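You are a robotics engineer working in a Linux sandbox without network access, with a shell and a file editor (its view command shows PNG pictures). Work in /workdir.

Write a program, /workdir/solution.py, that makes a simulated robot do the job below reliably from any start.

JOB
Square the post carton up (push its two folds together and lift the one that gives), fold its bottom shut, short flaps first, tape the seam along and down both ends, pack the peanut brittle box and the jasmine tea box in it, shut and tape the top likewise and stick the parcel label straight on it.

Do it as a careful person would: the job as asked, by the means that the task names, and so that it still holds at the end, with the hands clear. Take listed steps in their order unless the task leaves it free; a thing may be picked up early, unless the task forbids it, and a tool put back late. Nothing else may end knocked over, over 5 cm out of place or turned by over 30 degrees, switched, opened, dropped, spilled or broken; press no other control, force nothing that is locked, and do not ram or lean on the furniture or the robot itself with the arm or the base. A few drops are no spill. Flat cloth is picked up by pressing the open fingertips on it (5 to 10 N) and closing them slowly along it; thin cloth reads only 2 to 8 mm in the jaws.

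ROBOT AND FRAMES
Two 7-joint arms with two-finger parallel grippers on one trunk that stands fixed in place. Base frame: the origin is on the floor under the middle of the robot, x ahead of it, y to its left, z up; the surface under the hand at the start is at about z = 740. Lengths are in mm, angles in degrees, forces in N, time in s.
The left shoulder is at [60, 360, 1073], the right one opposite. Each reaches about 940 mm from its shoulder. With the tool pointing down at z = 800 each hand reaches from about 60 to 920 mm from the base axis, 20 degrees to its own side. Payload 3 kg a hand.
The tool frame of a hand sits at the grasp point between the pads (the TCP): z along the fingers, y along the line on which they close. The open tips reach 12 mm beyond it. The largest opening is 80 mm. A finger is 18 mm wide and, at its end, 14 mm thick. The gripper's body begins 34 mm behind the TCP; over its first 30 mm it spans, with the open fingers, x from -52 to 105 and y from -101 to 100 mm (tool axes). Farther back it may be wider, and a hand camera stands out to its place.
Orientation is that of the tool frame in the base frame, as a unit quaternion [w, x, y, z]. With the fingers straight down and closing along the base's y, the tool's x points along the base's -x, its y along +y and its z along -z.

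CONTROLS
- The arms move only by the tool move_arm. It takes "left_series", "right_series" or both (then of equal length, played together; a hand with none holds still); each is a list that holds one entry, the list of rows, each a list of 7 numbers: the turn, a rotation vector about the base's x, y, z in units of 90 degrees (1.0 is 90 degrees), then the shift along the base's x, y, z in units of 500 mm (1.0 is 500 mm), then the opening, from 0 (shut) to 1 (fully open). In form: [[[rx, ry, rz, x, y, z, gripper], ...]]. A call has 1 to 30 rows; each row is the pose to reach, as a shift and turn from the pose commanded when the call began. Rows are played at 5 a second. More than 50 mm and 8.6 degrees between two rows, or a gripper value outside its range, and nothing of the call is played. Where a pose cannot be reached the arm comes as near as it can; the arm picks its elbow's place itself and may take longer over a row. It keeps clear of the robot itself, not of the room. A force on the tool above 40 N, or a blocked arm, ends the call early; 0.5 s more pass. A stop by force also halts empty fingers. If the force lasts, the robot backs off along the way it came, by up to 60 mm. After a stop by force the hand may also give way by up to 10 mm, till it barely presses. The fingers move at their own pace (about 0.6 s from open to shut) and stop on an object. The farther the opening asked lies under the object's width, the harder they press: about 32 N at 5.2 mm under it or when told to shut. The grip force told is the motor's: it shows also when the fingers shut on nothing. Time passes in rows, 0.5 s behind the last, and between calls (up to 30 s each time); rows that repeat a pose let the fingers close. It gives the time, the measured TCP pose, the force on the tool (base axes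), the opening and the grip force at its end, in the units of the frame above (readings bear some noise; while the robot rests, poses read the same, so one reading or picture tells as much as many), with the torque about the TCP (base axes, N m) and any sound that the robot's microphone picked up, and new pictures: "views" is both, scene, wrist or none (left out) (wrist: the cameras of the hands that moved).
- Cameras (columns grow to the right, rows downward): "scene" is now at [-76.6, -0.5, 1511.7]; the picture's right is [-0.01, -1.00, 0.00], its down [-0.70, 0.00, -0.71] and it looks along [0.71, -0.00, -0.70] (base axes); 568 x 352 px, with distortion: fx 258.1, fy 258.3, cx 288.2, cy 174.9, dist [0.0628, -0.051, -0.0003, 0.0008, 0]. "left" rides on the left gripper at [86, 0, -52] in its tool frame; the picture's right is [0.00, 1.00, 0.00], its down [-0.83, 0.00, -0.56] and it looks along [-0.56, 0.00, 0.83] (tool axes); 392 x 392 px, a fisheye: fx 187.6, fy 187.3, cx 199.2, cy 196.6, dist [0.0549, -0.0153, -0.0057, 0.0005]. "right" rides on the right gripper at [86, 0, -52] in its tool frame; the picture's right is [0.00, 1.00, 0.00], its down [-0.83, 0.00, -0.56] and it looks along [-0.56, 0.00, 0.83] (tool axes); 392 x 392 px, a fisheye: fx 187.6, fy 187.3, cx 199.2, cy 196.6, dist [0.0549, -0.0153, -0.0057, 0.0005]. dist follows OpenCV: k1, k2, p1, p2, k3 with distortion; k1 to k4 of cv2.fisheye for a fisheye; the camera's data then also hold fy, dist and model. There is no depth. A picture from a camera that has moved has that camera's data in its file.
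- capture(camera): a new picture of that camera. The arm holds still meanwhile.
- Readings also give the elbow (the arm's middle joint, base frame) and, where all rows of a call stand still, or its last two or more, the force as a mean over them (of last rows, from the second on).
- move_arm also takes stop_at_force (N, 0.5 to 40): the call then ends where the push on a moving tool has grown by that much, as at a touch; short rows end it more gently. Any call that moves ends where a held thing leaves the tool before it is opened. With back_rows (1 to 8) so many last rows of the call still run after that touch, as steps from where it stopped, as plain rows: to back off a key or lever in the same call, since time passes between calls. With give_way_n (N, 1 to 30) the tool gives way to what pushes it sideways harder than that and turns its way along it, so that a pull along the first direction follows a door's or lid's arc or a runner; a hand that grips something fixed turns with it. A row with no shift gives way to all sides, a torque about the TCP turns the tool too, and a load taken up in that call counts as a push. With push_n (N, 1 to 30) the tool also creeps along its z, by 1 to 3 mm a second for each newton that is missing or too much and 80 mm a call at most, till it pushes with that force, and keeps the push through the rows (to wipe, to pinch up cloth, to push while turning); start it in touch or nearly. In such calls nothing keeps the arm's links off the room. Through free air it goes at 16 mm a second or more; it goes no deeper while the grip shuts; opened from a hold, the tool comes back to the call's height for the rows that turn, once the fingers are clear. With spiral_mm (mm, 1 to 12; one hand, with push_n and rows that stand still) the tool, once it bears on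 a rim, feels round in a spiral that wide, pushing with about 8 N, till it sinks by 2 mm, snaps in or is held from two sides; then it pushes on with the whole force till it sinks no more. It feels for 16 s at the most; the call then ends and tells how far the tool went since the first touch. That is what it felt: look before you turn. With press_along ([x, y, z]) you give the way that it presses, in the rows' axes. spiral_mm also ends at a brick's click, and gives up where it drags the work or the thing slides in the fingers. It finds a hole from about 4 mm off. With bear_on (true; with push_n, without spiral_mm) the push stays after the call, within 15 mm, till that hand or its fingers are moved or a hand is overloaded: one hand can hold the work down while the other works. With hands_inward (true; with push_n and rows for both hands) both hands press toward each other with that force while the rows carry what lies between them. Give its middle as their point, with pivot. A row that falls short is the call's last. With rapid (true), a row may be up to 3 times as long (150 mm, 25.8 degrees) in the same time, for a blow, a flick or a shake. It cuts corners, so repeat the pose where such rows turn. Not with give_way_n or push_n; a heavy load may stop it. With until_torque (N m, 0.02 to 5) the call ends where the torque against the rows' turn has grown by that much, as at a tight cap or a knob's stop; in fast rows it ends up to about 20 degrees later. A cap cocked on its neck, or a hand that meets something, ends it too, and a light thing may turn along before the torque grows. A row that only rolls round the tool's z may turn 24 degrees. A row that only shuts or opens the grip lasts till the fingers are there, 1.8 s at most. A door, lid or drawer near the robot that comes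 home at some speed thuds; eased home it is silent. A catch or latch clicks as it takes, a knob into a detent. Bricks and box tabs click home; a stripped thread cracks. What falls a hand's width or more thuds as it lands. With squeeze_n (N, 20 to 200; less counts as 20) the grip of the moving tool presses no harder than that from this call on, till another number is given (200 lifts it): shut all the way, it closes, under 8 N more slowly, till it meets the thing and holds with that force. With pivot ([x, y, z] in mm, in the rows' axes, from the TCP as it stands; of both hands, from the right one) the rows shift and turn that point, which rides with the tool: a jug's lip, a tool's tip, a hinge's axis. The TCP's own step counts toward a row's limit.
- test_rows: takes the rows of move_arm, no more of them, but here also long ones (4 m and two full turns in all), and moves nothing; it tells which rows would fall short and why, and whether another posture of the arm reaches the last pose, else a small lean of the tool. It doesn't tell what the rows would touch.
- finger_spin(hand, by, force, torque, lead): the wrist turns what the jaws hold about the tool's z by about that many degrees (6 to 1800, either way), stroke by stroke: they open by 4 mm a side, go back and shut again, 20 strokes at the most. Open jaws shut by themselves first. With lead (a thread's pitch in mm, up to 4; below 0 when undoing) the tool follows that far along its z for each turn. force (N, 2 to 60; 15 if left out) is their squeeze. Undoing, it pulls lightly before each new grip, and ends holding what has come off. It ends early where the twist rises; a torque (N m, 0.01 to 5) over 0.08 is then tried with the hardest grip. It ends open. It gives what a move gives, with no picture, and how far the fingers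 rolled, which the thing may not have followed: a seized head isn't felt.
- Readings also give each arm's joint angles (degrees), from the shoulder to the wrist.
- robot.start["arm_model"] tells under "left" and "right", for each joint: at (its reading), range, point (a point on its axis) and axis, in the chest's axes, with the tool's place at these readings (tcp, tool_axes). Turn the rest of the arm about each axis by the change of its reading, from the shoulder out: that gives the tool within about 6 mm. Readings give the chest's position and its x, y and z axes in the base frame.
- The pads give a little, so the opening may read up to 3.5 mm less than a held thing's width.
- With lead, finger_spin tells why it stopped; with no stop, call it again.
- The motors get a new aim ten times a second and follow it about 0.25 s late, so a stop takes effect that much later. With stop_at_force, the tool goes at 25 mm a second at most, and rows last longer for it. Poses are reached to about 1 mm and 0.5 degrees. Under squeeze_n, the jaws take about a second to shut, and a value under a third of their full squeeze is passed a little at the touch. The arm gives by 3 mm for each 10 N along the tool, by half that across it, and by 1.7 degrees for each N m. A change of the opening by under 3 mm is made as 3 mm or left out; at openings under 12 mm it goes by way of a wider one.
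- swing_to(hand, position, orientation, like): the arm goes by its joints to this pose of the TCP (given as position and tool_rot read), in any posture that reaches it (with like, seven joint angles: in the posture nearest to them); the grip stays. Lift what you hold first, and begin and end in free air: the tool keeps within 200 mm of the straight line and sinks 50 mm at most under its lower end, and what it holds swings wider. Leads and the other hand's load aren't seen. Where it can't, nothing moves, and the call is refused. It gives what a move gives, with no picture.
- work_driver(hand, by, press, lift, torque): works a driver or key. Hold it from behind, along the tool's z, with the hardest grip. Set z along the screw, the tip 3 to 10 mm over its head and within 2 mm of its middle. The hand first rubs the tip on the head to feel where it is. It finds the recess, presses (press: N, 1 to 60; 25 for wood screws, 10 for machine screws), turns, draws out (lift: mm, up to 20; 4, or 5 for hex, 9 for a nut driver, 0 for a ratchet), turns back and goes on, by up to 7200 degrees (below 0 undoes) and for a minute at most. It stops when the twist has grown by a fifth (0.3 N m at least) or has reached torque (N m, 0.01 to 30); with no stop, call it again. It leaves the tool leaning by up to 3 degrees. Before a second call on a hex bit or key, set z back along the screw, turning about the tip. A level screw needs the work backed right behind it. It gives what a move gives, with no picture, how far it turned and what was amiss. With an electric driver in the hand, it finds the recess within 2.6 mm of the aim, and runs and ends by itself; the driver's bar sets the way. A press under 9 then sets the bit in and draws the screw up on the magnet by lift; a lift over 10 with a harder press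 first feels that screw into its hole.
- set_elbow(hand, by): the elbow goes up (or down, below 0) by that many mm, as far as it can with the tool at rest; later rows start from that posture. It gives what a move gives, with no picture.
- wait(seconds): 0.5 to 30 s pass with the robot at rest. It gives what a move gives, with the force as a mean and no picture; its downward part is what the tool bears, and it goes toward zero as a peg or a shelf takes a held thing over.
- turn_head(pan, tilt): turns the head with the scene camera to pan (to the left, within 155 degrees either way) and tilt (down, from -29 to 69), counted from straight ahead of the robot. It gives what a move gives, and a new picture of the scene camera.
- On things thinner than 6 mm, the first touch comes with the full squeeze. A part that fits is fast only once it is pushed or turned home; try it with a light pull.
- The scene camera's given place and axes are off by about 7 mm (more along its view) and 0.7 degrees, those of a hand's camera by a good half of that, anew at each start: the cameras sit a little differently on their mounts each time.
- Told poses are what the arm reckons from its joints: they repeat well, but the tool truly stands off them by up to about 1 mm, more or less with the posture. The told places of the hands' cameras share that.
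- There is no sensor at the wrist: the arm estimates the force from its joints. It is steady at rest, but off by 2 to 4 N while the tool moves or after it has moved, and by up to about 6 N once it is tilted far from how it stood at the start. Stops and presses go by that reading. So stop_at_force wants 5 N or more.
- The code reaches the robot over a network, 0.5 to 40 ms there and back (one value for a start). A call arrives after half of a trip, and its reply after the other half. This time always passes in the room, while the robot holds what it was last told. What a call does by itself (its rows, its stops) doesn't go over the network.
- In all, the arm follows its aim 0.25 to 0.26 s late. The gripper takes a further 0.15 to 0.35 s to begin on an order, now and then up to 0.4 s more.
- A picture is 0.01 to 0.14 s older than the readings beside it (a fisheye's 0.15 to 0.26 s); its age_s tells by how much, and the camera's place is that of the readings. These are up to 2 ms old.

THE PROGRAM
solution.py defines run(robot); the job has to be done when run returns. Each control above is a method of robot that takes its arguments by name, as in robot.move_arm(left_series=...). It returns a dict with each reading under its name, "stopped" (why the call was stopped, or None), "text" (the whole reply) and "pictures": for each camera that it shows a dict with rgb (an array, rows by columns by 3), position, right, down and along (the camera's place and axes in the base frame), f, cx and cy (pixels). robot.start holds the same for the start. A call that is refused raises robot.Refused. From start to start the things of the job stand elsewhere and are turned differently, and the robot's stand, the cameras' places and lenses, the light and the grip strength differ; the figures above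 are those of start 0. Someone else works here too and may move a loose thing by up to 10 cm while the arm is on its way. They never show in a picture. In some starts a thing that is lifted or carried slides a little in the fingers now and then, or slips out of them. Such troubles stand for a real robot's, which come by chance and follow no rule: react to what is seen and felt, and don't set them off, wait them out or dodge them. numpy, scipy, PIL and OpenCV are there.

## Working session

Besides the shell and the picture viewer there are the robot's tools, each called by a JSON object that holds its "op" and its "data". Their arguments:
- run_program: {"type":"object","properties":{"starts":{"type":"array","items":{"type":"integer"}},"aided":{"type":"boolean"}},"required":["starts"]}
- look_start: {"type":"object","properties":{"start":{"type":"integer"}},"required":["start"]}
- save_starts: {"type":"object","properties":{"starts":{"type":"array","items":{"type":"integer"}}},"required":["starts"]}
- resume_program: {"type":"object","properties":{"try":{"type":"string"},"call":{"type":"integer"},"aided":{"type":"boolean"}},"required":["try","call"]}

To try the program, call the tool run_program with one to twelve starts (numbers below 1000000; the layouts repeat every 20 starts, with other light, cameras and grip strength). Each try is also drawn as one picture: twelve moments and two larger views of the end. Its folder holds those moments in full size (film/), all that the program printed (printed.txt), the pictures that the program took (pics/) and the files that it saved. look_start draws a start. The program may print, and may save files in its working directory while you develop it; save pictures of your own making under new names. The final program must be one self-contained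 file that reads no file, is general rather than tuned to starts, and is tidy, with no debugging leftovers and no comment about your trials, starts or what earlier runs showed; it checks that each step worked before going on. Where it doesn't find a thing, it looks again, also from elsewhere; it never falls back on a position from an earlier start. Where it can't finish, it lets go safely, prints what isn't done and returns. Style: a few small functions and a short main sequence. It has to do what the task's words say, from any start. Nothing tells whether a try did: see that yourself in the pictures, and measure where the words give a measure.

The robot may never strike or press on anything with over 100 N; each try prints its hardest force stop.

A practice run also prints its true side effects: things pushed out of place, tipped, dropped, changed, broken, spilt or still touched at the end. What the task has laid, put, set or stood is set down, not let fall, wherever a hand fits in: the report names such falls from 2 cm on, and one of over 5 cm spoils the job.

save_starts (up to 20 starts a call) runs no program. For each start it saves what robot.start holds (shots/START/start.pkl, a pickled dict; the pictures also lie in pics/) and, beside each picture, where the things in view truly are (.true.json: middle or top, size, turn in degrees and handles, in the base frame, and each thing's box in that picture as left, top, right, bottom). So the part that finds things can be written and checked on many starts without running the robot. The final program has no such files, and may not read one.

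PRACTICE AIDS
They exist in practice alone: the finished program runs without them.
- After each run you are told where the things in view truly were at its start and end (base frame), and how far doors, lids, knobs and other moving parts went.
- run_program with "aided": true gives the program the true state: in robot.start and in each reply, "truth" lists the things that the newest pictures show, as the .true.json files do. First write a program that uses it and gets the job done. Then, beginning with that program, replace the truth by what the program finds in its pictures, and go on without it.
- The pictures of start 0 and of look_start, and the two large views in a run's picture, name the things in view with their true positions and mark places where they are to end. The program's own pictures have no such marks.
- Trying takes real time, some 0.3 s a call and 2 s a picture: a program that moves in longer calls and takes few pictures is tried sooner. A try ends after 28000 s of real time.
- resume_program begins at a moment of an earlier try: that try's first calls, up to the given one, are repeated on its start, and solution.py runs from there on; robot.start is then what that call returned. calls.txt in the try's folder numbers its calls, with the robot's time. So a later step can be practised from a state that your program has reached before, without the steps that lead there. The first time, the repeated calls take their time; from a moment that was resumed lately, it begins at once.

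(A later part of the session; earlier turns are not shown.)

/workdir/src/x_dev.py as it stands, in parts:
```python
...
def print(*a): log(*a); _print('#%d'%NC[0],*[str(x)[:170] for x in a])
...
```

{"op": "run_program", "data": {"starts": [151,152,153,154,155,156,157,158,159,160,161,162], "aided": true}}

```text
start 151: the program ran to its end; ended at 1121 s after 554 calls; force stops 0; side effects: none; picture: runs/121_start151/film.png
truly, at the start (base frame, mm): post carton middle [680.0, -215.0, 742.0], turned -108.0 degrees; peanut brittle box middle [585.0, -10.0, 758.0], turned 75.0 degrees; post carton inside top [637.0, -201.0, 818.0], turned -108.0 degrees; jasmine tea box middle [627.0, 165.0, 760.0], turned -163.0 degrees; parcel label middle [783.0, 34.0, 815.0], turned -75.0 degrees; post carton back bottom flap middle [548.0, -330.0, 751.0], turned to 0.0 degrees (shut 90.0, open 0.0); label feeder middle [808.0, 41.0, 777.0], turned -75.0 degrees; post carton back wall middle [633.0, -357.0, 751.0], turned to 178.0 degrees (shut 90.0, open 0.0); post carton front bottom flap middle [595.0, -187.0, 742.0], turned to 0.0 degrees (shut 90.0, open 0.0); post carton left bottom flap middle [610.0, -155.0, 748.0], turned to 0.0 degrees (shut 90.0, open 0.0); post carton back top flap middle [717.0, -385.0, 751.0], turned to 0.0 degrees (shut 90.0, open 0.0); post carton left wall middle [691.0, -182.0, 748.0], turned to 2.0 degrees (shut 90.0, open 0.0); post carton front top flap middle [764.0, -243.0, 742.0], turned to 0.0 degrees (shut 90.0, open 0.0); post carton left top flap middle [771.0, -208.0, 748.0], turned to 0.0 degrees (shut 90.0, open 0.0)
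truly, at the end (base frame, mm): post carton middle [630.0, -309.0, 792.0], turned -173.0 degrees; parcel label middle [614.0, -204.0, 845.0], turned -82.0 degrees
truly, parts that move: post carton back bottom flap turns from 90 (shut) to 0 (open) degrees: 0 at the start, -2.1 to 90.3 on the way, 90 at the end; post carton back wall turns from 90 (shut) to 0 (open) degrees: 178 at the start, 46.7 to 178 on the way, 90.2 at the end; post carton front bottom flap turns from 90 (shut) to 0 (open) degrees: 0 at the start, -1.5 to 90.3 on the way, 90 at the end; post carton left bottom flap turns from 90 (shut) to 0 (open) degrees: 0 at the start, 0 to 123.7 on the way, 89.7 at the end; post carton back top flap turns from 90 (shut) to 0 (open) degrees: 0 at the start, -60.6 to 90.3 on the way, 90.1 at the end; post carton left wall turns from 90 (shut) to 0 (open) degrees: 2 at the start, 2 to 133.3 on the way, 89.8 at the end; post carton front top flap turns from 90 (shut) to 0 (open) degrees: 0 at the start, -63.5 to 90.3 on the way, 90.1 at the end; post carton left top flap turns from 90 (shut) to 0 (open) degrees: 0 at the start, -0.2 to 122.4 on the way, 89.8 at the end
#554 DONE 1121.3

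start 152: the program ran to its end; ended at 1105 s after 550 calls; force stops 0; side effects: none; picture: runs/121_start152/film.png
truly, at the start (base frame, mm): post carton middle [607.0, -178.0, 742.0], turned -95.0 degrees; peanut brittle box middle [595.0, 42.0, 758.0], turned 167.0 degrees; post carton inside top [563.0, -174.0, 818.0], turned -95.0 degrees; jasmine tea box middle [639.0, 143.0, 760.0], turned 43.0 degrees; parcel label middle [785.0, 123.0, 815.0], turned -80.0 degrees; post carton back wall middle [594.0, -327.0, 751.0], turned to 178.0 degrees (shut 90.0, open 0.0); post carton back bottom flap middle [506.0, -320.0, 751.0], turned to 0.0 degrees (shut 90.0, open 0.0); post carton back top flap middle [683.0, -335.0, 751.0], turned to 0.0 degrees (shut 90.0, open 0.0); post carton left wall middle [610.0, -143.0, 748.0], turned to 2.0 degrees (shut 90.0, open 0.0); post carton front bottom flap middle [519.0, -170.0, 742.0], turned to 0.0 degrees (shut 90.0, open 0.0); post carton front top flap middle [696.0, -186.0, 742.0], turned to 0.0 degrees (shut 90.0, open 0.0); post carton left bottom flap middle [526.0, -136.0, 748.0], turned to 0.0 degrees (shut 90.0, open 0.0); post carton left top flap middle [695.0, -151.0, 748.0], turned to 0.0 degrees (shut 90.0, open 0.0); label feeder middle [811.0, 127.0, 777.0], turned -80.0 degrees; red tape gun middle [682.0, -542.0, 769.0], turned 23.0 degrees; leaflet middle [988.0, -251.0, 873.0], turned -86.0 degrees
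truly, at the end (base frame, mm): post carton middle [613.0, -311.0, 792.0], turned -173.0 degrees; parcel label middle [597.0, -205.0, 845.0], turned -82.0 degrees; post carton right top flap middle [530.0, -244.0, 839.0], turned to 89.8 degrees (shut 90.0, open 0.0)
truly, parts that move: post carton back wall turns from 90 (shut) to 0 (open) degrees: 178 at the start, 46.9 to 178 on the way, 90.2 at the end; post carton back bottom flap turns from 90 (shut) to 0 (open) degrees: 0 at the start, -2.1 to 90.3 on the way, 90 at the end; post carton back top flap turns from 90 (shut) to 0 (open) degrees: 0 at the start, -61.3 to 90.3 on the way, 90.1 at the end; post carton left wall turns from 90 (shut) to 0 (open) degrees: 2 at the start, 2 to 133.1 on the way, 89.8 at the end; post carton front bottom flap turns from 90 (shut) to 0 (open) degrees: 0 at the start, -1.5 to 90.3 on the way, 90 at the end; post carton front top flap turns from 90 (shut) to 0 (open) degrees: 0 at the start, -62.4 to 90.3 on the way, 90.1 at the end; post carton left bottom flap turns from 90 (shut) to 0 (open) degrees: 0 at the start, 0 to 123.8 on the way, 89.7 at the end; post carton left top flap turns from 90 (shut) to 0 (open) degrees: 0 at the start, -0.1 to 120.4 on the way, 89.8 at the end
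#550 DONE 1104.6

start 153: the program ran to its end; ended at 1149 s after 566 calls; force stops 0; side effects: none; picture: runs/121_start153/film.png
truly, at the start (base frame, mm): post carton middle [616.0, -299.0, 742.0], turned -87.0 degrees; peanut brittle box middle [540.0, -72.0, 758.0], turned -21.0 degrees; post carton inside top [571.0, -302.0, 818.0], turned -87.0 degrees; jasmine tea box middle [554.0, 116.0, 760.0], turned -18.0 degrees; parcel label middle [695.0, -13.0, 815.0], turned -69.0 degrees; post carton left bottom flap middle [529.0, -269.0, 748.0], turned to 0.0 degrees (shut 90.0, open 0.0); post carton front bottom flap middle [527.0, -304.0, 742.0], turned to 0.0 degrees (shut 90.0, open 0.0); post carton back bottom flap middle [536.0, -454.0, 751.0], turned to 0.0 degrees (shut 90.0, open 0.0); post carton left wall middle [614.0, -264.0, 748.0], turned to 2.0 degrees (shut 90.0, open 0.0); post carton back wall middle [625.0, -449.0, 751.0], turned to 178.0 degrees (shut 90.0, open 0.0); post carton left top flap middle [699.0, -259.0, 748.0], turned to 0.0 degrees (shut 90.0, open 0.0); post carton front top flap middle [705.0, -294.0, 742.0], turned to 0.0 degrees (shut 90.0, open 0.0); label feeder middle [719.0, -4.0, 777.0], turned -69.0 degrees; post carton back top flap middle [713.0, -443.0, 751.0], turned to 0.0 degrees (shut 90.0, open 0.0); red tape gun middle [614.0, -665.0, 769.0], turned 27.0 degrees
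truly, at the end (base frame, mm): post carton middle [617.0, -315.0, 792.0], turned -173.0 degrees; parcel label middle [609.0, -212.0, 845.0], turned -83.0 degrees; red tape gun middle [616.0, -664.0, 769.0], turned 27.0 degrees; post carton right top flap middle [535.0, -247.0, 839.0], turned to 89.8 degrees (shut 90.0, open 0.0)
truly, parts that move: post carton left bottom flap turns from 90 (shut) to 0 (open) degrees: 0 at the start, 0 to 119.4 on the way, 89.7 at the end; post carton front bottom flap turns from 90 (shut) to 0 (open) degrees: 0 at the start, -1.5 to 90.3 on the way, 90 at the end; post carton back bottom flap turns from 90 (shut) to 0 (open) degrees: 0 at the start, -2.1 to 90.3 on the way, 90 at the end; post carton left wall turns from 90 (shut) to 0 (open) degrees: 2 at the start, 2 to 133 on the way, 89.8 at the end; post carton back wall turns from 90 (shut) to 0 (open) degrees: 178 at the start, 47 to 178 on the way, 90.2 at the end; post carton left top flap turns from 90 (shut) to 0 (open) degrees: 0 at the start, -0.1 to 123.2 on the way, 89.8 at the end; post carton front top flap turns from 90 (shut) to 0 (open) degrees: 0 at the start, -61 to 90.3 on the way, 90.1 at the end; post carton back top flap turns from 90 (shut) to 0 (open) degrees: 0 at the start, -61.4 to 90.3 on the way, 90.1 at the end
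#566 DONE 1148.5

start 154: the program ran to its end; ended at 1144 s after 574 calls; force stops 0; side effects: none; picture: runs/121_start154/film.png
truly, at the start (base frame, mm): post carton middle [592.0, -275.0, 742.0], turned -90.0 degrees; peanut brittle box middle [436.0, -30.0, 758.0], turned 89.0 degrees; post carton inside top [548.0, -275.0, 818.0], turned -90.0 degrees; jasmine tea box middle [548.0, 25.0, 760.0], turned -169.0 degrees; parcel label middle [667.0, -20.0, 815.0], turned -90.0 degrees; post carton back bottom flap middle [503.0, -425.0, 751.0], turned to 0.0 degrees (shut 90.0, open 0.0); post carton back wall middle [592.0, -425.0, 751.0], turned to 178.0 degrees (shut 90.0, open 0.0); label feeder middle [693.0, -20.0, 777.0], turned -90.0 degrees; post carton front bottom flap middle [503.0, -275.0, 742.0], turned to 0.0 degrees (shut 90.0, open 0.0); post carton left bottom flap middle [507.0, -240.0, 748.0], turned to 0.0 degrees (shut 90.0, open 0.0); post carton left wall middle [592.0, -240.0, 748.0], turned to 2.0 degrees (shut 90.0, open 0.0); post carton back top flap middle [681.0, -425.0, 751.0], turned to 0.0 degrees (shut 90.0, open 0.0); post carton front top flap middle [681.0, -275.0, 742.0], turned to 0.0 degrees (shut 90.0, open 0.0); post carton left top flap middle [677.0, -240.0, 748.0], turned to 0.0 degrees (shut 90.0, open 0.0); red tape gun middle [601.0, -686.0, 769.0], turned 10.0 degrees; leaflet middle [941.0, -350.0, 873.0], turned -90.0 degrees
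truly, at the end (base frame, mm): post carton middle [614.0, -313.0, 792.0], turned -173.0 degrees; parcel label middle [600.0, -208.0, 845.0], turned -82.0 degrees; red tape gun middle [605.0, -686.0, 769.0], turned 10.0 degrees; post carton right top flap middle [531.0, -246.0, 839.0], turned to 89.8 degrees (shut 90.0, open 0.0)
truly, parts that move: post carton back bottom flap turns from 90 (shut) to 0 (open) degrees: 0 at the start, -2.1 to 90.3 on the way, 90 at the end; post carton back wall turns from 90 (shut) to 0 (open) degrees: 178 at the start, 47.2 to 178 on the way, 90.2 at the end; post carton front bottom flap turns from 90 (shut) to 0 (open) degrees: 0 at the start, -1.4 to 90.3 on the way, 90 at the end; post carton left bottom flap turns from 90 (shut) to 0 (open) degrees: 0 at the start, 0 to 119.1 on the way, 89.7 at the end; post carton left wall turns from 90 (shut) to 0 (open) degrees: 2 at the start, 2 to 132.8 on the way, 89.8 at the end; post carton back top flap turns from 90 (shut) to 0 (open) degrees: 0 at the start, -60.5 to 90.3 on the way, 90.1 at the end; post carton front top flap turns from 90 (shut) to 0 (open) degrees: 0 at the start, -61.7 to 90.3 on the way, 90.1 at the end; post carton left top flap turns from 90 (shut) to 0 (open) degrees: 0 at the start, 0 to 123.1 on the way, 89.8 at the end
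#309 Backing off: stopped in row 7 (left hand): the held thing left the tool; the commanded pose is now the measured one
#574 DONE 1144.1

start 155: the program ran to its end; ended at 1187 s after 584 calls; force stops 0; side effects: none; picture: runs/121_start155/film.png
truly, at the start (base frame, mm): post carton middle [632.0, -263.0, 742.0], turned -74.0 degrees; peanut brittle box middle [564.0, -52.0, 758.0], turned -21.0 degrees; post carton inside top [589.0, -276.0, 818.0], turned -74.0 degrees; jasmine tea box middle [552.0, 80.0, 760.0], turned 7.0 degrees; parcel label middle [728.0, -17.0, 815.0], turned -79.0 degrees; post carton back bottom flap middle [589.0, -432.0, 751.0], turned to 0.0 degrees (shut 90.0, open 0.0); post carton back wall middle [674.0, -407.0, 751.0], turned to 178.0 degrees (shut 90.0, open 0.0); post carton front bottom flap middle [547.0, -288.0, 742.0], turned to 0.0 degrees (shut 90.0, open 0.0); post carton left bottom flap middle [541.0, -253.0, 748.0], turned to 0.0 degrees (shut 90.0, open 0.0); post carton left wall middle [622.0, -230.0, 748.0], turned to 2.0 degrees (shut 90.0, open 0.0); post carton back top flap middle [759.0, -382.0, 751.0], turned to 0.0 degrees (shut 90.0, open 0.0); post carton front top flap middle [717.0, -238.0, 742.0], turned to 0.0 degrees (shut 90.0, open 0.0); post carton left top flap middle [704.0, -206.0, 748.0], turned to 0.0 degrees (shut 90.0, open 0.0); label feeder middle [753.0, -13.0, 777.0], turned -79.0 degrees; red tape gun middle [630.0, -636.0, 769.0], turned 4.0 degrees
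truly, at the end (base frame, mm): post carton middle [617.0, -315.0, 792.0], turned -173.0 degrees; parcel label middle [608.0, -209.0, 845.0], turned -83.0 degrees; post carton right top flap middle [534.0, -247.0, 839.0], turned to 89.8 degrees (shut 90.0, open 0.0)
truly, parts that move: post carton back bottom flap turns from 90 (shut) to 0 (open) degrees: 0 at the start, -2.1 to 90.3 on the way, 90 at the end; post carton back wall turns from 90 (shut) to 0 (open) degrees: 178 at the start, 47.2 to 178 on the way, 90.2 at the end; post carton front bottom flap turns from 90 (shut) to 0 (open) degrees: 0 at the start, -1.5 to 90.3 on the way, 90 at the end; post carton left bottom flap turns from 90 (shut) to 0 (open) degrees: 0 at the start, 0 to 118.4 on the way, 89.7 at the end; post carton left wall turns from 90 (shut) to 0 (open) degrees: 2 at the start, 2 to 132.8 on the way, 89.8 at the end; post carton back top flap turns from 90 (shut) to 0 (open) degrees: 0 at the start, -61.7 to 90.3 on the way, 90.2 at the end; post carton front top flap turns from 90 (shut) to 0 (open) degrees: 0 at the start, -61.7 to 90.3 on the way, 90.1 at the end; post carton left top flap turns from 90 (shut) to 0 (open) degrees: 0 at the start, 0 to 122.3 on the way, 89.8 at the end
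#43 Backing off: stopped in row 6 (left hand): the force on the tool changed by as much as was asked; the commanded pose now lies on the row's line, as far along as the tool got
#584 DONE 1186.9

start 156: the program ran to its end; ended at 1168 s after 578 calls; force stops 0; side effects: none; picture: runs/121_start156/film.png
truly, at the start (base frame, mm): post carton middle [655.0, -164.0, 742.0], turned -95.0 degrees; peanut brittle box middle [580.0, 50.0, 758.0], turned 161.0 degrees; post carton inside top [610.0, -160.0, 818.0], turned -95.0 degrees; jasmine tea box middle [602.0, 135.0, 760.0], turned -3.0 degrees; parcel label middle [767.0, 80.0, 815.0], turned -90.0 degrees; post carton back wall middle [640.0, -314.0, 751.0], turned to 178.0 degrees (shut 90.0, open 0.0); post carton back bottom flap middle [552.0, -305.0, 751.0], turned to 0.0 degrees (shut 90.0, open 0.0); post carton back top flap middle [729.0, -322.0, 751.0], turned to 0.0 degrees (shut 90.0, open 0.0); post carton front bottom flap middle [566.0, -156.0, 742.0], turned to 0.0 degrees (shut 90.0, open 0.0); post carton left wall middle [658.0, -130.0, 748.0], turned to 2.0 degrees (shut 90.0, open 0.0); post carton left bottom flap middle [573.0, -122.0, 748.0], turned to 0.0 degrees (shut 90.0, open 0.0); post carton front top flap middle [743.0, -173.0, 742.0], turned to 0.0 degrees (shut 90.0, open 0.0); post carton left top flap middle [742.0, -137.0, 748.0], turned to 0.0 degrees (shut 90.0, open 0.0); label feeder middle [793.0, 80.0, 777.0], turned -90.0 degrees; red tape gun middle [701.0, -586.0, 769.0], turned 10.0 degrees
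truly, at the end (base frame, mm): post carton middle [637.0, -314.0, 792.0], turned -173.0 degrees; parcel label middle [629.0, -209.0, 845.0], turned -83.0 degrees
truly, parts that move: post carton back wall turns from 90 (shut) to 0 (open) degrees: 178 at the start, 46.5 to 178 on the way, 90.2 at the end; post carton back bottom flap turns from 90 (shut) to 0 (open) degrees: 0 at the start, -2.1 to 90.3 on the way, 90 at the end; post carton back top flap turns from 90 (shut) to 0 (open) degrees: 0 at the start, -61 to 90.3 on the way, 90.1 at the end; post carton front bottom flap turns from 90 (shut) to 0 (open) degrees: 0 at the start, -1.5 to 90.3 on the way, 90 at the end; post carton left wall turns from 90 (shut) to 0 (open) degrees: 2 at the start, 2 to 133.5 on the way, 89.8 at the end; post carton left bottom flap turns from 90 (shut) to 0 (open) degrees: 0 at the start, 0 to 120.7 on the way, 89.7 at the end; post carton front top flap turns from 90 (shut) to 0 (open) degrees: 0 at the start, -63.1 to 90.3 on the way, 90.1 at the end; post carton left top flap turns from 90 (shut) to 0 (open) degrees: 0 at the start, -0.2 to 122 on the way, 89.8 at the end
#578 DONE 1168.1

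start 157: the program ran to its end; ended at 429 s after 235 calls; force stops 0; side effects: pc carton back bottom is still touched; pc carton front bottom is still touched; pc gun is still touched; picture: runs/121_start157/film.png
truly, at the start (base frame, mm): peanut brittle box middle [529.0, -88.0, 758.0], turned -25.0 degrees; post carton inside top [523.0, -316.0, 818.0], turned -92.0 degrees; jasmine tea box middle [524.0, 17.0, 760.0], turned -83.0 degrees; parcel label middle [662.0, 17.0, 815.0], turned -69.0 degrees; post carton back bottom flap middle [473.0, -464.0, 751.0], turned to 0.0 degrees (shut 90.0, open 0.0); post carton front bottom flap middle [479.0, -314.0, 742.0], turned to 0.0 degrees (shut 90.0, open 0.0); post carton left bottom flap middle [484.0, -279.0, 748.0], turned to 0.0 degrees (shut 90.0, open 0.0); post carton back wall middle [562.0, -467.0, 751.0], turned to 178.0 degrees (shut 90.0, open 0.0); post carton left wall middle [569.0, -283.0, 748.0], turned to 2.0 degrees (shut 90.0, open 0.0); post carton back top flap middle [651.0, -471.0, 751.0], turned to 0.0 degrees (shut 90.0, open 0.0); post carton front top flap middle [657.0, -321.0, 742.0], turned to 0.0 degrees (shut 90.0, open 0.0); post carton left top flap middle [654.0, -286.0, 748.0], turned to 0.0 degrees (shut 90.0, open 0.0); label feeder middle [686.0, 26.0, 777.0], turned -69.0 degrees
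truly, at the end (base frame, mm): post carton middle [590.0, -316.0, 866.0], turned 5.0 degrees; peanut brittle box middle [530.0, 143.0, 758.0], turned -25.0 degrees; post carton inside top [584.0, -239.0, 911.0], turned 5.0 degrees; jasmine tea box middle [667.0, 171.0, 760.0], turned -85.0 degrees; parcel label middle [662.0, 17.0, 815.0], turned -69.0 degrees; post carton left bottom flap middle [510.0, -246.0, 913.0], turned to 90.0 degrees (shut 90.0, open 0.0); red tape gun middle [715.0, -674.0, 953.0], turned -3.0 degrees; post carton left wall middle [472.0, -249.0, 866.0], turned to 89.9 degrees (shut 90.0, open 0.0); post carton front bottom flap middle [587.0, -278.0, 917.0], turned to 90.3 degrees (shut 90.0, open 0.0); post carton back bottom flap middle [580.0, -201.0, 917.0], turned to 90.3 degrees (shut 90.0, open 0.0); post carton back wall middle [577.0, -163.0, 866.0], turned to 90.1 degrees (shut 90.0, open 0.0); post carton left top flap middle [472.0, -249.0, 781.0], turned to 0.0 degrees (shut 90.0, open 0.0); post carton front top flap middle [590.0, -315.0, 778.0], turned to 1.4 degrees (shut 90.0, open 0.0); post carton back top flap middle [577.0, -163.0, 778.0], turned to 0.6 degrees (shut 90.0, open 0.0); post carton right wall middle [695.0, -229.0, 866.0], turned to 89.9 degrees (shut 90.0, open 0.0); post carton right top flap middle [695.0, -229.0, 782.0], turned to -0.0 degrees (shut 90.0, open 0.0)
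truly, parts that move: post carton back bottom flap turns from 90 (shut) to 0 (open) degrees: 0 at the start, -2.1 to 90.3 on the way, 90.3 at the end; post carton front bottom flap turns from 90 (shut) to 0 (open) degrees: 0 at the start, -1.5 to 90.3 on the way, 90.3 at the end; post carton left bottom flap turns from 90 (shut) to 0 (open) degrees: 0 at the start, 0 to 120.2 on the way, 90 at the end; post carton back wall turns from 90 (shut) to 0 (open) degrees: 178 at the start, 47.2 to 178 on the way, 90.1 at the end; post carton left wall turns from 90 (shut) to 0 (open) degrees: 2 at the start, 2 to 132.8 on the way, 89.9 at the end; post carton back top flap turns from 90 (shut) to 0 (open) degrees: 0 at the start, -1.9 to 2.9 on the way, 0.6 at the end; post carton front top flap turns from 90 (shut) to 0 (open) degrees: 0 at the start, -0.1 to 4.2 on the way, 1.4 at the end; post carton left top flap turns from 90 (shut) to 0 (open) degrees: 0 at the start, 0 to 0 on the way, 0 at the end
#66 Backing off: stopped in row 4 (left hand): the held thing left the tool; the commanded pose is now the measured one
#227 Backing off: a pose is out of reach
#229 Backing off: a pose is out of reach
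#231 Backing off: a pose is out of reach
#233 Backing off: a pose is out of reach
#235 Backing off: a pose is out of reach
#235 NOT DONE shut and tape the bottom

start 158: the program ran to its end; ended at 1122 s after 564 calls; force stops 0; side effects: none; picture: runs/121_start158/film.png
truly, at the start (base frame, mm): peanut brittle box middle [409.0, 51.0, 758.0], turned 112.0 degrees; post carton inside top [575.0, -95.0, 818.0], turned -96.0 degrees; jasmine tea box middle [398.0, 187.0, 760.0], turned -109.0 degrees; parcel label middle [532.0, 170.0, 815.0], turned -65.0 degrees; label feeder middle [555.0, 181.0, 777.0], turned -65.0 degrees; post carton back wall middle [605.0, -249.0, 751.0], turned to 178.0 degrees (shut 90.0, open 0.0); post carton back top flap middle [693.0, -257.0, 751.0], turned to 0.0 degrees (shut 90.0, open 0.0); post carton back bottom flap middle [516.0, -240.0, 751.0], turned to 0.0 degrees (shut 90.0, open 0.0); post carton front top flap middle [708.0, -108.0, 742.0], turned to 0.0 degrees (shut 90.0, open 0.0); post carton left wall middle [623.0, -64.0, 748.0], turned to 2.0 degrees (shut 90.0, open 0.0); post carton left top flap middle [708.0, -73.0, 748.0], turned to 0.0 degrees (shut 90.0, open 0.0); leaflet middle [910.0, -151.0, 873.0], turned -91.0 degrees; post carton front bottom flap middle [531.0, -91.0, 742.0], turned to 0.0 degrees (shut 90.0, open 0.0); post carton left bottom flap middle [539.0, -56.0, 748.0], turned to 0.0 degrees (shut 90.0, open 0.0); red tape gun middle [529.0, -521.0, 769.0], turned 5.0 degrees
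truly, at the end (base frame, mm): post carton middle [611.0, -312.0, 792.0], turned -172.0 degrees; parcel label middle [596.0, -207.0, 845.0], turned -82.0 degrees; red tape gun middle [531.0, -520.0, 769.0], turned 4.0 degrees; label feeder middle [555.0, 181.0, 777.0], turned -65.0 degrees; post carton right top flap middle [527.0, -246.0, 839.0], turned to 89.8 degrees (shut 90.0, open 0.0)
truly, parts that move: post carton back wall turns from 90 (shut) to 0 (open) degrees: 178 at the start, 46.7 to 178 on the way, 90.2 at the end; post carton back top flap turns from 90 (shut) to 0 (open) degrees: 0 at the start, -59.7 to 90.3 on the way, 90.1 at the end; post carton back bottom flap turns from 90 (shut) to 0 (open) degrees: 0 at the start, -2.1 to 90.3 on the way, 90 at the end; post carton front top flap turns from 90 (shut) to 0 (open) degrees: 0 at the start, -63.5 to 90.3 on the way, 90.1 at the end; post carton left wall turns from 90 (shut) to 0 (open) degrees: 2 at the start, 2 to 133.3 on the way, 89.8 at the end; post carton left top flap turns from 90 (shut) to 0 (open) degrees: 0 at the start, 0 to 124.1 on the way, 89.8 at the end; post carton front bottom flap turns from 90 (shut) to 0 (open) degrees: 0 at the start, -1.5 to 90.3 on the way, 90 at the end; post carton left bottom flap turns from 90 (shut) to 0 (open) degrees: 0 at the start, 0 to 120.2 on the way, 89.7 at the end
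#564 DONE 1121.7

start 159: the program ran to its end; ended at 1191 s after 600 calls; force stops 0; side effects: none; picture: runs/121_start159/film.png
truly, at the start (base frame, mm): post carton middle [642.0, -225.0, 742.0], turned -90.0 degrees; peanut brittle box middle [614.0, 32.0, 758.0], turned -96.0 degrees; post carton inside top [597.0, -225.0, 818.0], turned -90.0 degrees; jasmine tea box middle [525.0, 179.0, 760.0], turned 162.0 degrees; parcel label middle [717.0, 30.0, 815.0], turned -90.0 degrees; post carton back bottom flap middle [553.0, -375.0, 751.0], turned to 0.0 degrees (shut 90.0, open 0.0); label feeder middle [743.0, 30.0, 777.0], turned -90.0 degrees; post carton front bottom flap middle [553.0, -225.0, 742.0], turned to 0.0 degrees (shut 90.0, open 0.0); post carton left bottom flap middle [557.0, -190.0, 748.0], turned to 0.0 degrees (shut 90.0, open 0.0); post carton back wall middle [642.0, -375.0, 751.0], turned to 178.0 degrees (shut 90.0, open 0.0); post carton left wall middle [642.0, -190.0, 748.0], turned to 2.0 degrees (shut 90.0, open 0.0); post carton back top flap middle [731.0, -375.0, 751.0], turned to 0.0 degrees (shut 90.0, open 0.0); post carton front top flap middle [731.0, -225.0, 742.0], turned to 0.0 degrees (shut 90.0, open 0.0); post carton left top flap middle [727.0, -190.0, 748.0], turned to 0.0 degrees (shut 90.0, open 0.0); red tape gun middle [651.0, -636.0, 769.0], turned 10.0 degrees
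truly, at the end (base frame, mm): post carton middle [612.0, -312.0, 792.0], turned -173.0 degrees; parcel label middle [603.0, -205.0, 845.0], turned -83.0 degrees; post carton right top flap middle [529.0, -246.0, 839.0], turned to 89.8 degrees (shut 90.0, open 0.0)
truly, parts that move: post carton back bottom flap turns from 90 (shut) to 0 (open) degrees: 0 at the start, -2.1 to 90.3 on the way, 90 at the end; post carton front bottom flap turns from 90 (shut) to 0 (open) degrees: 0 at the start, -1.5 to 90.3 on the way, 90 at the end; post carton left bottom flap turns from 90 (shut) to 0 (open) degrees: 0 at the start, 0 to 120.6 on the way, 89.7 at the end; post carton back wall turns from 90 (shut) to 0 (open) degrees: 178 at the start, 47 to 178 on the way, 90.2 at the end; post carton left wall turns from 90 (shut) to 0 (open) degrees: 2 at the start, 2 to 133 on the way, 89.8 at the end; post carton back top flap turns from 90 (shut) to 0 (open) degrees: 0 at the start, -61.3 to 90.3 on the way, 90.1 at the end; post carton front top flap turns from 90 (shut) to 0 (open) degrees: 0 at the start, -62 to 90.3 on the way, 90.1 at the end; post carton left top flap turns from 90 (shut) to 0 (open) degrees: 0 at the start, -0.1 to 124.9 on the way, 89.8 at the end
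#334 Backing off: stopped in row 7 (left hand): the force on the tool changed by as much as was asked; the commanded pose now lies on the row's line, as far along as the tool got
#600 DONE 1191.2

start 160: the program ran to its end; ended at 1034 s after 487 calls; force stops 3, the hardest at 43 N; side effects: none; picture: runs/121_start160/film.png
truly, at the start (base frame, mm): peanut brittle box middle [680.0, 133.0, 758.0], turned 58.0 degrees; post carton inside top [662.0, -85.0, 818.0], turned -101.0 degrees; jasmine tea box middle [794.0, 287.0, 760.0], turned 18.0 degrees; parcel label middle [789.0, 157.0, 815.0], turned -81.0 degrees; post carton back bottom flap middle [591.0, -224.0, 751.0], turned to 0.0 degrees (shut 90.0, open 0.0); post carton back wall middle [678.0, -240.0, 751.0], turned to 178.0 degrees (shut 90.0, open 0.0); post carton front bottom flap middle [618.0, -76.0, 742.0], turned to 0.0 degrees (shut 90.0, open 0.0); post carton left bottom flap middle [629.0, -43.0, 748.0], turned to 0.0 degrees (shut 90.0, open 0.0); post carton left wall middle [712.0, -58.0, 748.0], turned to 2.0 degrees (shut 90.0, open 0.0); post carton back top flap middle [766.0, -256.0, 751.0], turned to 0.0 degrees (shut 90.0, open 0.0); label feeder middle [815.0, 161.0, 777.0], turned -81.0 degrees; post carton left top flap middle [796.0, -74.0, 748.0], turned to 0.0 degrees (shut 90.0, open 0.0)
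truly, at the end (base frame, mm): post carton middle [614.0, -299.0, 866.0], turned 12.0 degrees; peanut brittle box middle [620.0, 145.0, 758.0], turned 59.0 degrees; post carton inside top [598.0, -224.0, 911.0], turned 12.0 degrees; jasmine tea box middle [785.0, 340.0, 760.0], turned 17.0 degrees; parcel label middle [789.0, 157.0, 815.0], turned -81.0 degrees; post carton left bottom flap middle [526.0, -239.0, 913.0], turned to 90.0 degrees (shut 90.0, open 0.0); post carton left wall middle [488.0, -247.0, 866.0], turned to 90.1 degrees (shut 90.0, open 0.0); post carton front bottom flap middle [606.0, -261.0, 917.0], turned to 90.3 degrees (shut 90.0, open 0.0)
truly, parts that move: post carton back bottom flap turns from 90 (shut) to 0 (open) degrees: 0 at the start, -2.1 to 90.4 on the way, 90.3 at the end; post carton back wall turns from 90 (shut) to 0 (open) degrees: 178 at the start, 46.2 to 178 on the way, 89.9 at the end; post carton front bottom flap turns from 90 (shut) to 0 (open) degrees: 0 at the start, -1.5 to 90.4 on the way, 90.3 at the end; post carton left bottom flap turns from 90 (shut) to 0 (open) degrees: 0 at the start, 0 to 121.4 on the way, 90 at the end; post carton left wall turns from 90 (shut) to 0 (open) degrees: 2 at the start, 2 to 133.8 on the way, 90.1 at the end; post carton back top flap turns from 90 (shut) to 0 (open) degrees: 0 at the start, -1 to 14.7 on the way, 5.8 at the end; post carton left top flap turns from 90 (shut) to 0 (open) degrees: 0 at the start, -1 to 0 on the way, -0.7 at the end; post carton right bottom flap turns from 90 (shut) to 0 (open) degrees: -0 at the start, -0.1 to 121.9 on the way, 90 at the end
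#62 Backing off: stopped in row 7 (left hand): the force on the tool changed by as much as was asked; the commanded pose now lies on the row's line, as far along as the tool got
#133 Backing off: the carton's walls do not stand
#297 Backing off: the tape has not taken
#361 Backing off: the tape has not taken
#425 Backing off: the tape has not taken
#475 Backing off: stopped in row 11 (right hand): the force on the tool passed its limit at 43 N (the readings are from after the stop); the commanded pose is now the measured one
#487 NOT DONE shut and tape the bottom

start 161: the program ran to its end; ended at 1192 s after 594 calls; force stops 0; side effects: none; picture: runs/121_start161/film.png
truly, at the start (base frame, mm): post carton middle [507.0, -301.0, 742.0], turned -95.0 degrees; peanut brittle box middle [493.0, -20.0, 758.0], turned -157.0 degrees; post carton inside top [463.0, -298.0, 818.0], turned -95.0 degrees; jasmine tea box middle [443.0, 147.0, 760.0], turned -24.0 degrees; parcel label middle [639.0, 0.0, 815.0], turned -73.0 degrees; label feeder middle [664.0, 8.0, 777.0], turned -73.0 degrees; post carton back wall middle [495.0, -451.0, 751.0], turned to 178.0 degrees (shut 90.0, open 0.0); post carton back top flap middle [584.0, -458.0, 751.0], turned to 0.0 degrees (shut 90.0, open 0.0); post carton back bottom flap middle [407.0, -443.0, 751.0], turned to 0.0 degrees (shut 90.0, open 0.0); post carton front top flap middle [596.0, -308.0, 742.0], turned to 0.0 degrees (shut 90.0, open 0.0); post carton left wall middle [510.0, -266.0, 748.0], turned to 2.0 degrees (shut 90.0, open 0.0); post carton left top flap middle [595.0, -273.0, 748.0], turned to 0.0 degrees (shut 90.0, open 0.0); post carton front bottom flap middle [419.0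, -294.0, 742.0], turned to 0.0 degrees (shut 90.0, open 0.0); post carton left bottom flap middle [426.0, -259.0, 748.0], turned to 0.0 degrees (shut 90.0, open 0.0); leaflet middle [825.0, -314.0, 873.0], turned -109.0 degrees; red tape gun middle [641.0, -651.0, 769.0], turned -6.0 degrees
truly, at the end (base frame, mm): post carton middle [568.0, -304.0, 792.0], turned -168.0 degrees; parcel label middle [545.0, -203.0, 845.0], turned -79.0 degrees; post carton right top flap middle [480.0, -244.0, 839.0], turned to 89.8 degrees (shut 90.0, open 0.0); post carton front top flap middle [560.0, -267.0, 843.0], turned to 90.1 degrees (shut 90.0, open 0.0)
truly, parts that move: post carton back wall turns from 90 (shut) to 0 (open) degrees: 178 at the start, 46.9 to 178 on the way, 90.2 at the end; post carton back top flap turns from 90 (shut) to 0 (open) degrees: 0 at the start, -60.7 to 90.3 on the way, 90.1 at the end; post carton back bottom flap turns from 90 (shut) to 0 (open) degrees: 0 at the start, -2 to 90.3 on the way, 90 at the end; post carton front top flap turns from 90 (shut) to 0 (open) degrees: 0 at the start, -61.3 to 90.3 on the way, 90.1 at the end; post carton left wall turns from 90 (shut) to 0 (open) degrees: 2 at the start, 2 to 133.1 on the way, 89.8 at the end; post carton left top flap turns from 90 (shut) to 0 (open) degrees: 0 at the start, -0.1 to 122.7 on the way, 89.8 at the end; post carton front bottom flap turns from 90 (shut) to 0 (open) degrees: 0 at the start, -1.5 to 90.3 on the way, 90 at the end; post carton left bottom flap turns from 90 (shut) to 0 (open) degrees: 0 at the start, -0.1 to 121.5 on the way, 89.7 at the end
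#327 Backing off: stopped in row 6 (left hand): the force on the tool changed by as much as was asked; the commanded pose now lies on the row's line, as far along as the tool got
#594 DONE 1191.7

start 162: the program ran to its end; ended at 1400 s after 697 calls; force stops 2, the hardest at 44 N; side effects: none; picture: runs/121_start162/film.png
truly, at the start (base frame, mm): post carton middle [592.0, -225.0, 742.0], turned -90.0 degrees; peanut brittle box middle [471.0, -29.0, 758.0], turned 86.0 degrees; post carton inside top [547.0, -225.0, 818.0], turned -90.0 degrees; jasmine tea box middle [509.0, 124.0, 760.0], turned -20.0 degrees; parcel label middle [667.0, 30.0, 815.0], turned -90.0 degrees; post carton back bottom flap middle [503.0, -375.0, 751.0], turned to 0.0 degrees (shut 90.0, open 0.0); post carton back wall middle [592.0, -375.0, 751.0], turned to 178.0 degrees (shut 90.0, open 0.0); post carton front bottom flap middle [503.0, -225.0, 742.0], turned to 0.0 degrees (shut 90.0, open 0.0); post carton left bottom flap middle [507.0, -190.0, 748.0], turned to 0.0 degrees (shut 90.0, open 0.0); post carton back top flap middle [681.0, -375.0, 751.0], turned to 0.0 degrees (shut 90.0, open 0.0); post carton left wall middle [592.0, -190.0, 748.0], turned to 2.0 degrees (shut 90.0, open 0.0); label feeder middle [693.0, 30.0, 777.0], turned -90.0 degrees; post carton front top flap middle [681.0, -225.0, 742.0], turned to 0.0 degrees (shut 90.0, open 0.0); post carton left top flap middle [677.0, -190.0, 748.0], turned to 0.0 degrees (shut 90.0, open 0.0); red tape gun middle [601.0, -636.0, 769.0], turned 10.0 degrees; leaflet middle [941.0, -300.0, 873.0], turned -90.0 degrees
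truly, at the end (base frame, mm): post carton middle [613.0, -315.0, 792.0], turned -173.0 degrees; parcel label middle [604.0, -208.0, 845.0], turned -82.0 degrees; red tape gun middle [602.0, -635.0, 769.0], turned 10.0 degrees; post carton right top flap middle [531.0, -248.0, 839.0], turned to 89.8 degrees (shut 90.0, open 0.0)
truly, parts that move: post carton back bottom flap turns from 90 (shut) to 0 (open) degrees: 0 at the start, -2.1 to 90.3 on the way, 90 at the end; post carton back wall turns from 90 (shut) to 0 (open) degrees: 178 at the start, 47.1 to 178 on the way, 89.7 at the end; post carton front bottom flap turns from 90 (shut) to 0 (open) degrees: 0 at the start, -1.5 to 90.3 on the way, 90 at the end; post carton left bottom flap turns from 90 (shut) to 0 (open) degrees: 0 at the start, 0 to 121.3 on the way, 89.7 at the end; post carton back top flap turns from 90 (shut) to 0 (open) degrees: 0 at the start, -61.8 to 90.3 on the way, 90.1 at the end; post carton left wall turns from 90 (shut) to 0 (open) degrees: 2 at the start, 2 to 132.9 on the way, 90.3 at the end; post carton front top flap turns from 90 (shut) to 0 (open) degrees: 0 at the start, -61.7 to 90.3 on the way, 90.1 at the end; post carton left top flap turns from 90 (shut) to 0 (open) degrees: 0 at the start, -0.8 to 122.7 on the way, 89.8 at the end
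#178 Backing off: the gun has slid in the fingers
#249 Backing off: stopped in row 25 (right hand): the held thing left the tool; the commanded pose is now the measured one
#433 Backing off: stopped in row 4 (left hand): the held thing left the tool; the commanded pose is now the measured one
#697 DONE 1400.0
```

```bash
cd /workdir/runs; tail -9 121_start157/log.txt | cut -c1-150; tail -12 121_start157/joints.txt | cut -d' ' -f1,2,18- | cut -c1-130 | head -6; echo; sed -n '/STEP 2/,$p' 121_start160/log.txt | cut -c1-150 | grep -v "see yellow\|see green\|goods"
```

```text
#210   see card fish [ 583.5 -237.7    5.2   89.6   35.9   43.8   97.9   95.7] 0.98 [[583.0, -238.0, 5.0], 37, 45, 87, 86]
#218   see card fish [ 584.1 -238.8    5.6   89.7   89.9   90.    90.    89.8] 1.00 [[584.0, -239.0, 5.0], 90, 90, 90, 90]
#222   see gun fish [ 727.5 -693.7   12. ] 0.88 [ 725. -693.   12.]
#227 Backing off: a pose is out of reach
#229 Backing off: a pose is out of reach
#231 Backing off: a pose is out of reach
#233 Backing off: a pose is out of reach
#235 Backing off: a pose is out of reach
#235 NOT DONE shut and tape the bottom
223 move_arm R [-29, 50, 0, 79, 0, 50, -41] [699, -717, 818] F[-1, 0, 0] w50.0  
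224 move_arm R [-29, 56, 0, 77, 0, 46, -41] [699, -717, 768] F[0, 0, 0] w50.0  
225 move_arm R [-29, 56, 0, 77, 0, 46, -41] [699, -716, 769] F[-1, 1, 1] w22.0  
227 move_arm R [-30, 76, 1, 25, 7, 102, -23] [689, -692, 840] F[-2, 0, -3] w22.0  
228 wait R [-31, 77, 1, 25, 7, 102, -23] [690, -691, 840] F[-2, 0, -3] w22.0  
229 move_arm R [-31, 71, 4, 26, 5, 107, -22] [688, -691, 908] F[0, 0, -4] w22.0  

#38 STEP 2 make room for the work
#38 work {'bottom': (array([ 595., -240.,    0.]), np.float64(7.0)), 'top': (array([ 595., -240.,    0.]), np.float64(7.0))}
#41 drag pea [-61.3  12.5   0. ] 0.0 [ -8.4 -14.2 773. ] [-0.  -0.9] 12.357440214378585
#58 drag jas [-39.9  25.5   0. ] -45.0 [ 31.8  10.8 785. ] [ 0.1 -1. ] 5.806034166106485
#62 Backing off: stopped in row 7 (left hand): the force on the tool changed by as much as was asked; the commanded pose now lies on the row's line, a
#69 work {'bottom': (array([ 595., -240.,    0.]), np.float64(7.0)), 'top': (array([ 595., -240.,    0.]), np.float64(7.0))}
#77 STEP 3 square the carton up
#81   see card fish [ 693.1 -166.2  -10.2    3.1] 1.00 [[662.0, -85.0, -101.0]]
#91   see card fish [ 580.9 -269.6   -0.2    3. ] 1.00 [[537.0, -194.0, -91.0]]
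#116   see card fish [ 579.4 -231.4    0.4   35.8] 0.99 [[535.0, -169.0, -90.0]]
#126   see card fish [ 579.4 -257.     0.1    5.9] 1.00 [[535.0, -182.0, -90.0]]
#133 Backing off: the carton's walls do not stand
#141   see card fish [ 581.4 -268.8   -0.1    5.1] 1.00 [[537.0, -193.0, -90.0]]
#166   see card fish [ 583.9 -265.9    0.1   85.8] 0.87 [[538.0, -263.0, -90.0]]
#166 STEP 4 stand it bottom up
#168   see card fish [ 584.2 -265.1    0.    85. ] 0.85 [[538.0, -263.0, -90.0]]
#183   see card fish [ 592.5 -240.2    7.6   84.4    1.    -0.7   -1.9    0.7] 0.97 [[584.0, -241.0, 7.0], 0, 0, 0, 0]
#183 STEP 5 shut and tape the bottom
#187   see gun fish [ 716.7 -525.9    5.3] 0.92 [ 716. -524.    5.]
#192   see card fish [ 591.8 -240.5    7.6   84.6    0.7   -0.3   -1.6    0.1] 0.99 [[584.0, -241.0, 7.0], 0, 0, 0, 0]
#199   see card fish [ 585.6 -239.2    6.2   87.3    0.1   -1.4   59.9   -0.4] 0.99 [[583.0, -238.0, 6.0], 0, -2, 48, 0]
#206   see card fish [ 589.1 -240.5    6.2   87.8    1.    -2.3   52.7   56.8] 0.98 [[587.0, -241.0, 6.0], 0, -2, 48, 48]
#213   see card fish [ 588.8 -241.     5.9   87.6    0.2   -1.6   70.6   54.5] 1.00 [[587.0, -240.0, 6.0], 0, -1, 65, 48]
#220   see card fish [ 587.9 -241.2    6.    87.5    0.7   -2.    70.9   69.4] 0.99 [[586.0, -241.0, 6.0], 0, -1, 65, 65]
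#222   see card fish [ 588.3 -241.2    5.9   87.6    0.5   -1.8   70.7   69.2] 1.00 [[586.0, -241.0, 6.0], 0, -1, 65, 65]
#235   see card fish [ 592.4 -238.1    4.6   88.    39.4   -0.5   92.4   96.8] 0.96 [[590.0, -236.0, 4.0], 43, -1, 84, 89]
#242   see card fish [ 590.5 -236.8    4.1   89.4   36.1   42.9   94.9   96.2] 0.94 [[590.0, -236.0, 4.0], 37, 44, 87, 86]
#250   see card fish [ 591.2 -241.1    4.8   89.4   90.    90.    90.    89.9] 1.00 [[591.0, -239.0, 4.0], 90, 90, 90, 90]
#254   see gun fish [ 716.7 -526.1    5.4] 0.90 
#260 gun (array([-32.6,  17.4,   1. ]), 90) 22.0 42.0
#262 sag 42.30769230769231 0.0
#283 gun (array([-32.6,  17.4,   2.7]), 4) 22.0 42.0
#294   see card fish [ 629.7 -237.6   13.4   89.8   89.9   90.    90.    89.8] 0.82 [[630.0, -237.0, 13.0], 90, 90, 90, 90]
#297 taped -1 [2.89, 2.82, 2.77, 2.63, 2.49, 2.26, 2.1, 1.07, 1.0, 1.01]
#297 Backing off: the tape has not taken
#303   see gun fish [ 717.9 -528.9    5.1] 0.90 [ 717. -527.    5.]
#308   see card fish [ 629.2 -238.4   13.5   90.2   89.9   90.    89.9   89.7] 0.84 [[630.0, -237.0, 13.0], 90, 90, 90, 90]
#316   see card fish [ 629.  -238.6   13.4   90.1   90.    90.    90.    89.9] 0.86 [[629.0, -237.0, 13.0], 90, 90, 90, 90]
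#320   see gun fish [ 717.4 -528.8    5.2] 0.91 [ 717. -527.    5.]
#326 gun (array([-32.2,  16.8,   0.1]), 90) 22.0 42.0
#328 sag 41.509433962264154 0.3858755139676322
#347 gun (array([-45.1,  17.5,   2.4]), 6) 22.0 42.5
#358   see card fish [ 622.1 -244.4   13.8   90.5   89.9   89.9   89.9   89.8] 0.81 [[622.0, -243.0, 13.0], 90, 90, 90, 90]
#361 taped -1 [2.83, 2.81, 2.71, 2.59, 2.42, 2.2, 2.01, 1.02, 1.0, 1.01]
#361 Backing off: the tape has not taken
#367   see gun fish [ 729.5 -526.4    5.5] 0.87 [ 728. -524.    5.]
#372   see card fish [ 622.2 -244.5   13.6   90.7   89.9   89.9   89.9   89.6] 0.83 [[622.0, -243.0, 13.0], 90, 90, 90, 90]
#380   see card fish [ 621.9 -244.3   13.6   90.5   90.    90.    90.    89.9] 0.84 [[622.0, -243.0, 13.0], 90, 90, 90, 90]
#384   see gun fish [ 729.  -526.3    5.5] 0.92 [ 728. -524.    5.]
#390 gun (array([-33.3,  17.4,  -1.6]), 90) 22.0 42.0
#392 sag 40.74074074074074 0.12508138411843003
#411 gun (array([-47.7,  17.8,   1.3]), 5) 22.0 42.2
#422   see card fish [ 611.5 -255.    13.6   90.7   90.    90.    89.9   89.9] 0.82 [[612.0, -255.0, 13.0], 90, 90, 90, 90]
#425 taped -1 [2.84, 2.81, 2.73, 2.59, 2.43, 2.19, 2.0, 1.01, 1.0, 0.98]
#425 Backing off: the tape has not taken
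#431   see gun fish [ 731.4 -525.     5.5] 0.90 [ 731. -523.    5.]
#436   see card fish [ 612.  -255.7   13.6   90.8   89.9   90.    89.9   89.8] 0.82 [[612.0, -255.0, 13.0], 90, 90, 90, 90]
#444   see card fish [ 612.1 -256.2   13.6   90.6   90.    90.    90.    89.9] 0.82 [[612.0, -255.0, 13.0], 90, 90, 90, 90]
#448   see gun fish [ 731.3 -525.5    5.4] 0.93 [ 731. -523.    5.]
#454 gun (array([-32.2,  16.9,  -0.3]), 90) 22.0 42.2
#456 sag 41.31455399061033 0.12862125623643306
#475 Backing off: stopped in row 11 (right hand): the force on the tool passed its limit at 43 N (the readings are from after the stop); the commanded
#487 NOT DONE shut and tape the bottom
```

```bash
cd /workdir/runs; for d in 121_*; do echo $d $(grep -h " gun (" $d/log.txt | head -1 | awk '{print $NF}') $(grep -h " sag " $d/log.txt | awk '{printf "%.1f ",$4}') $(grep -h taped $d/log.txt | python3 -c "
import sys,re
for l in sys.stdin:
    v=eval(l[l.index('['):]); print('[%.2f|%.2f %.2f %.2f]'%(min(v[:7]),*v[7:]),end=' ')"); done
```

```text
121_start151 29.8 0.0 0.0 [2.04|2.45 2.31 2.50] [2.25|1.63 1.56 1.82] [2.08|2.15 2.08 1.93] [2.27|1.93 1.83 1.76]
121_start152 22.1 -0.2 0.2 [2.05|1.82 1.85 1.84] [2.15|1.65 1.58 1.70] [1.98|1.60 1.45 1.38] [2.05|1.73 1.64 1.48]
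121_start153 37.8 0.4 0.2 [2.09|1.67 1.62 1.68] [2.04|1.58 1.54 1.66] [2.15|1.56 1.54 1.43] [2.08|1.72 1.64 1.64]
121_start154 27.6 0.0 -0.1 [2.25|1.98 1.68 1.83] [2.15|1.79 1.82 1.94] [2.29|1.83 1.72 1.60] [2.20|1.92 1.71 1.65]
121_start155 27.5 -0.3 -0.2 [2.13|2.26 2.17 2.31] [2.25|1.72 1.68 1.76] [2.12|1.68 1.64 1.51] [2.32|1.94 1.80 1.69]
121_start156 36.7 0.5 0.3 [1.94|2.16 2.06 2.15] [2.13|1.57 1.58 1.69] [1.97|1.87 1.78 1.65] [2.13|1.83 1.75 1.67]
121_start157
121_start158 27.2 -0.2 -0.1 [2.47|1.89 1.81 1.92] [2.14|1.76 1.75 1.78] [2.52|1.84 1.78 1.71] [2.07|1.73 1.66 1.57]
121_start159 29.6 0.8 -0.6 [2.06|2.16 2.09 2.12] [2.27|1.79 1.63 1.79] [2.13|1.90 1.77 1.66] [2.23|1.90 1.73 1.73]
121_start160 42.0 0.0 0.4 0.1 0.1 [2.10|1.07 1.00 1.01] [2.01|1.02 1.00 1.01] [2.00|1.01 1.00 0.98]
121_start161 21.5 -0.4 -0.3 [2.40|2.01 1.95 1.96] [2.39|1.38 1.46 1.80] [2.32|1.93 1.76 1.61] [2.33|1.52 1.54 1.41]
121_start162 40.8 -84.2 0.5 0.0 0.1 [2.29|1.54 1.29 1.42] [1.83|1.71 1.66 1.77] [2.13|1.78 1.60 1.49] [2.07|1.64 1.59 1.58]
```

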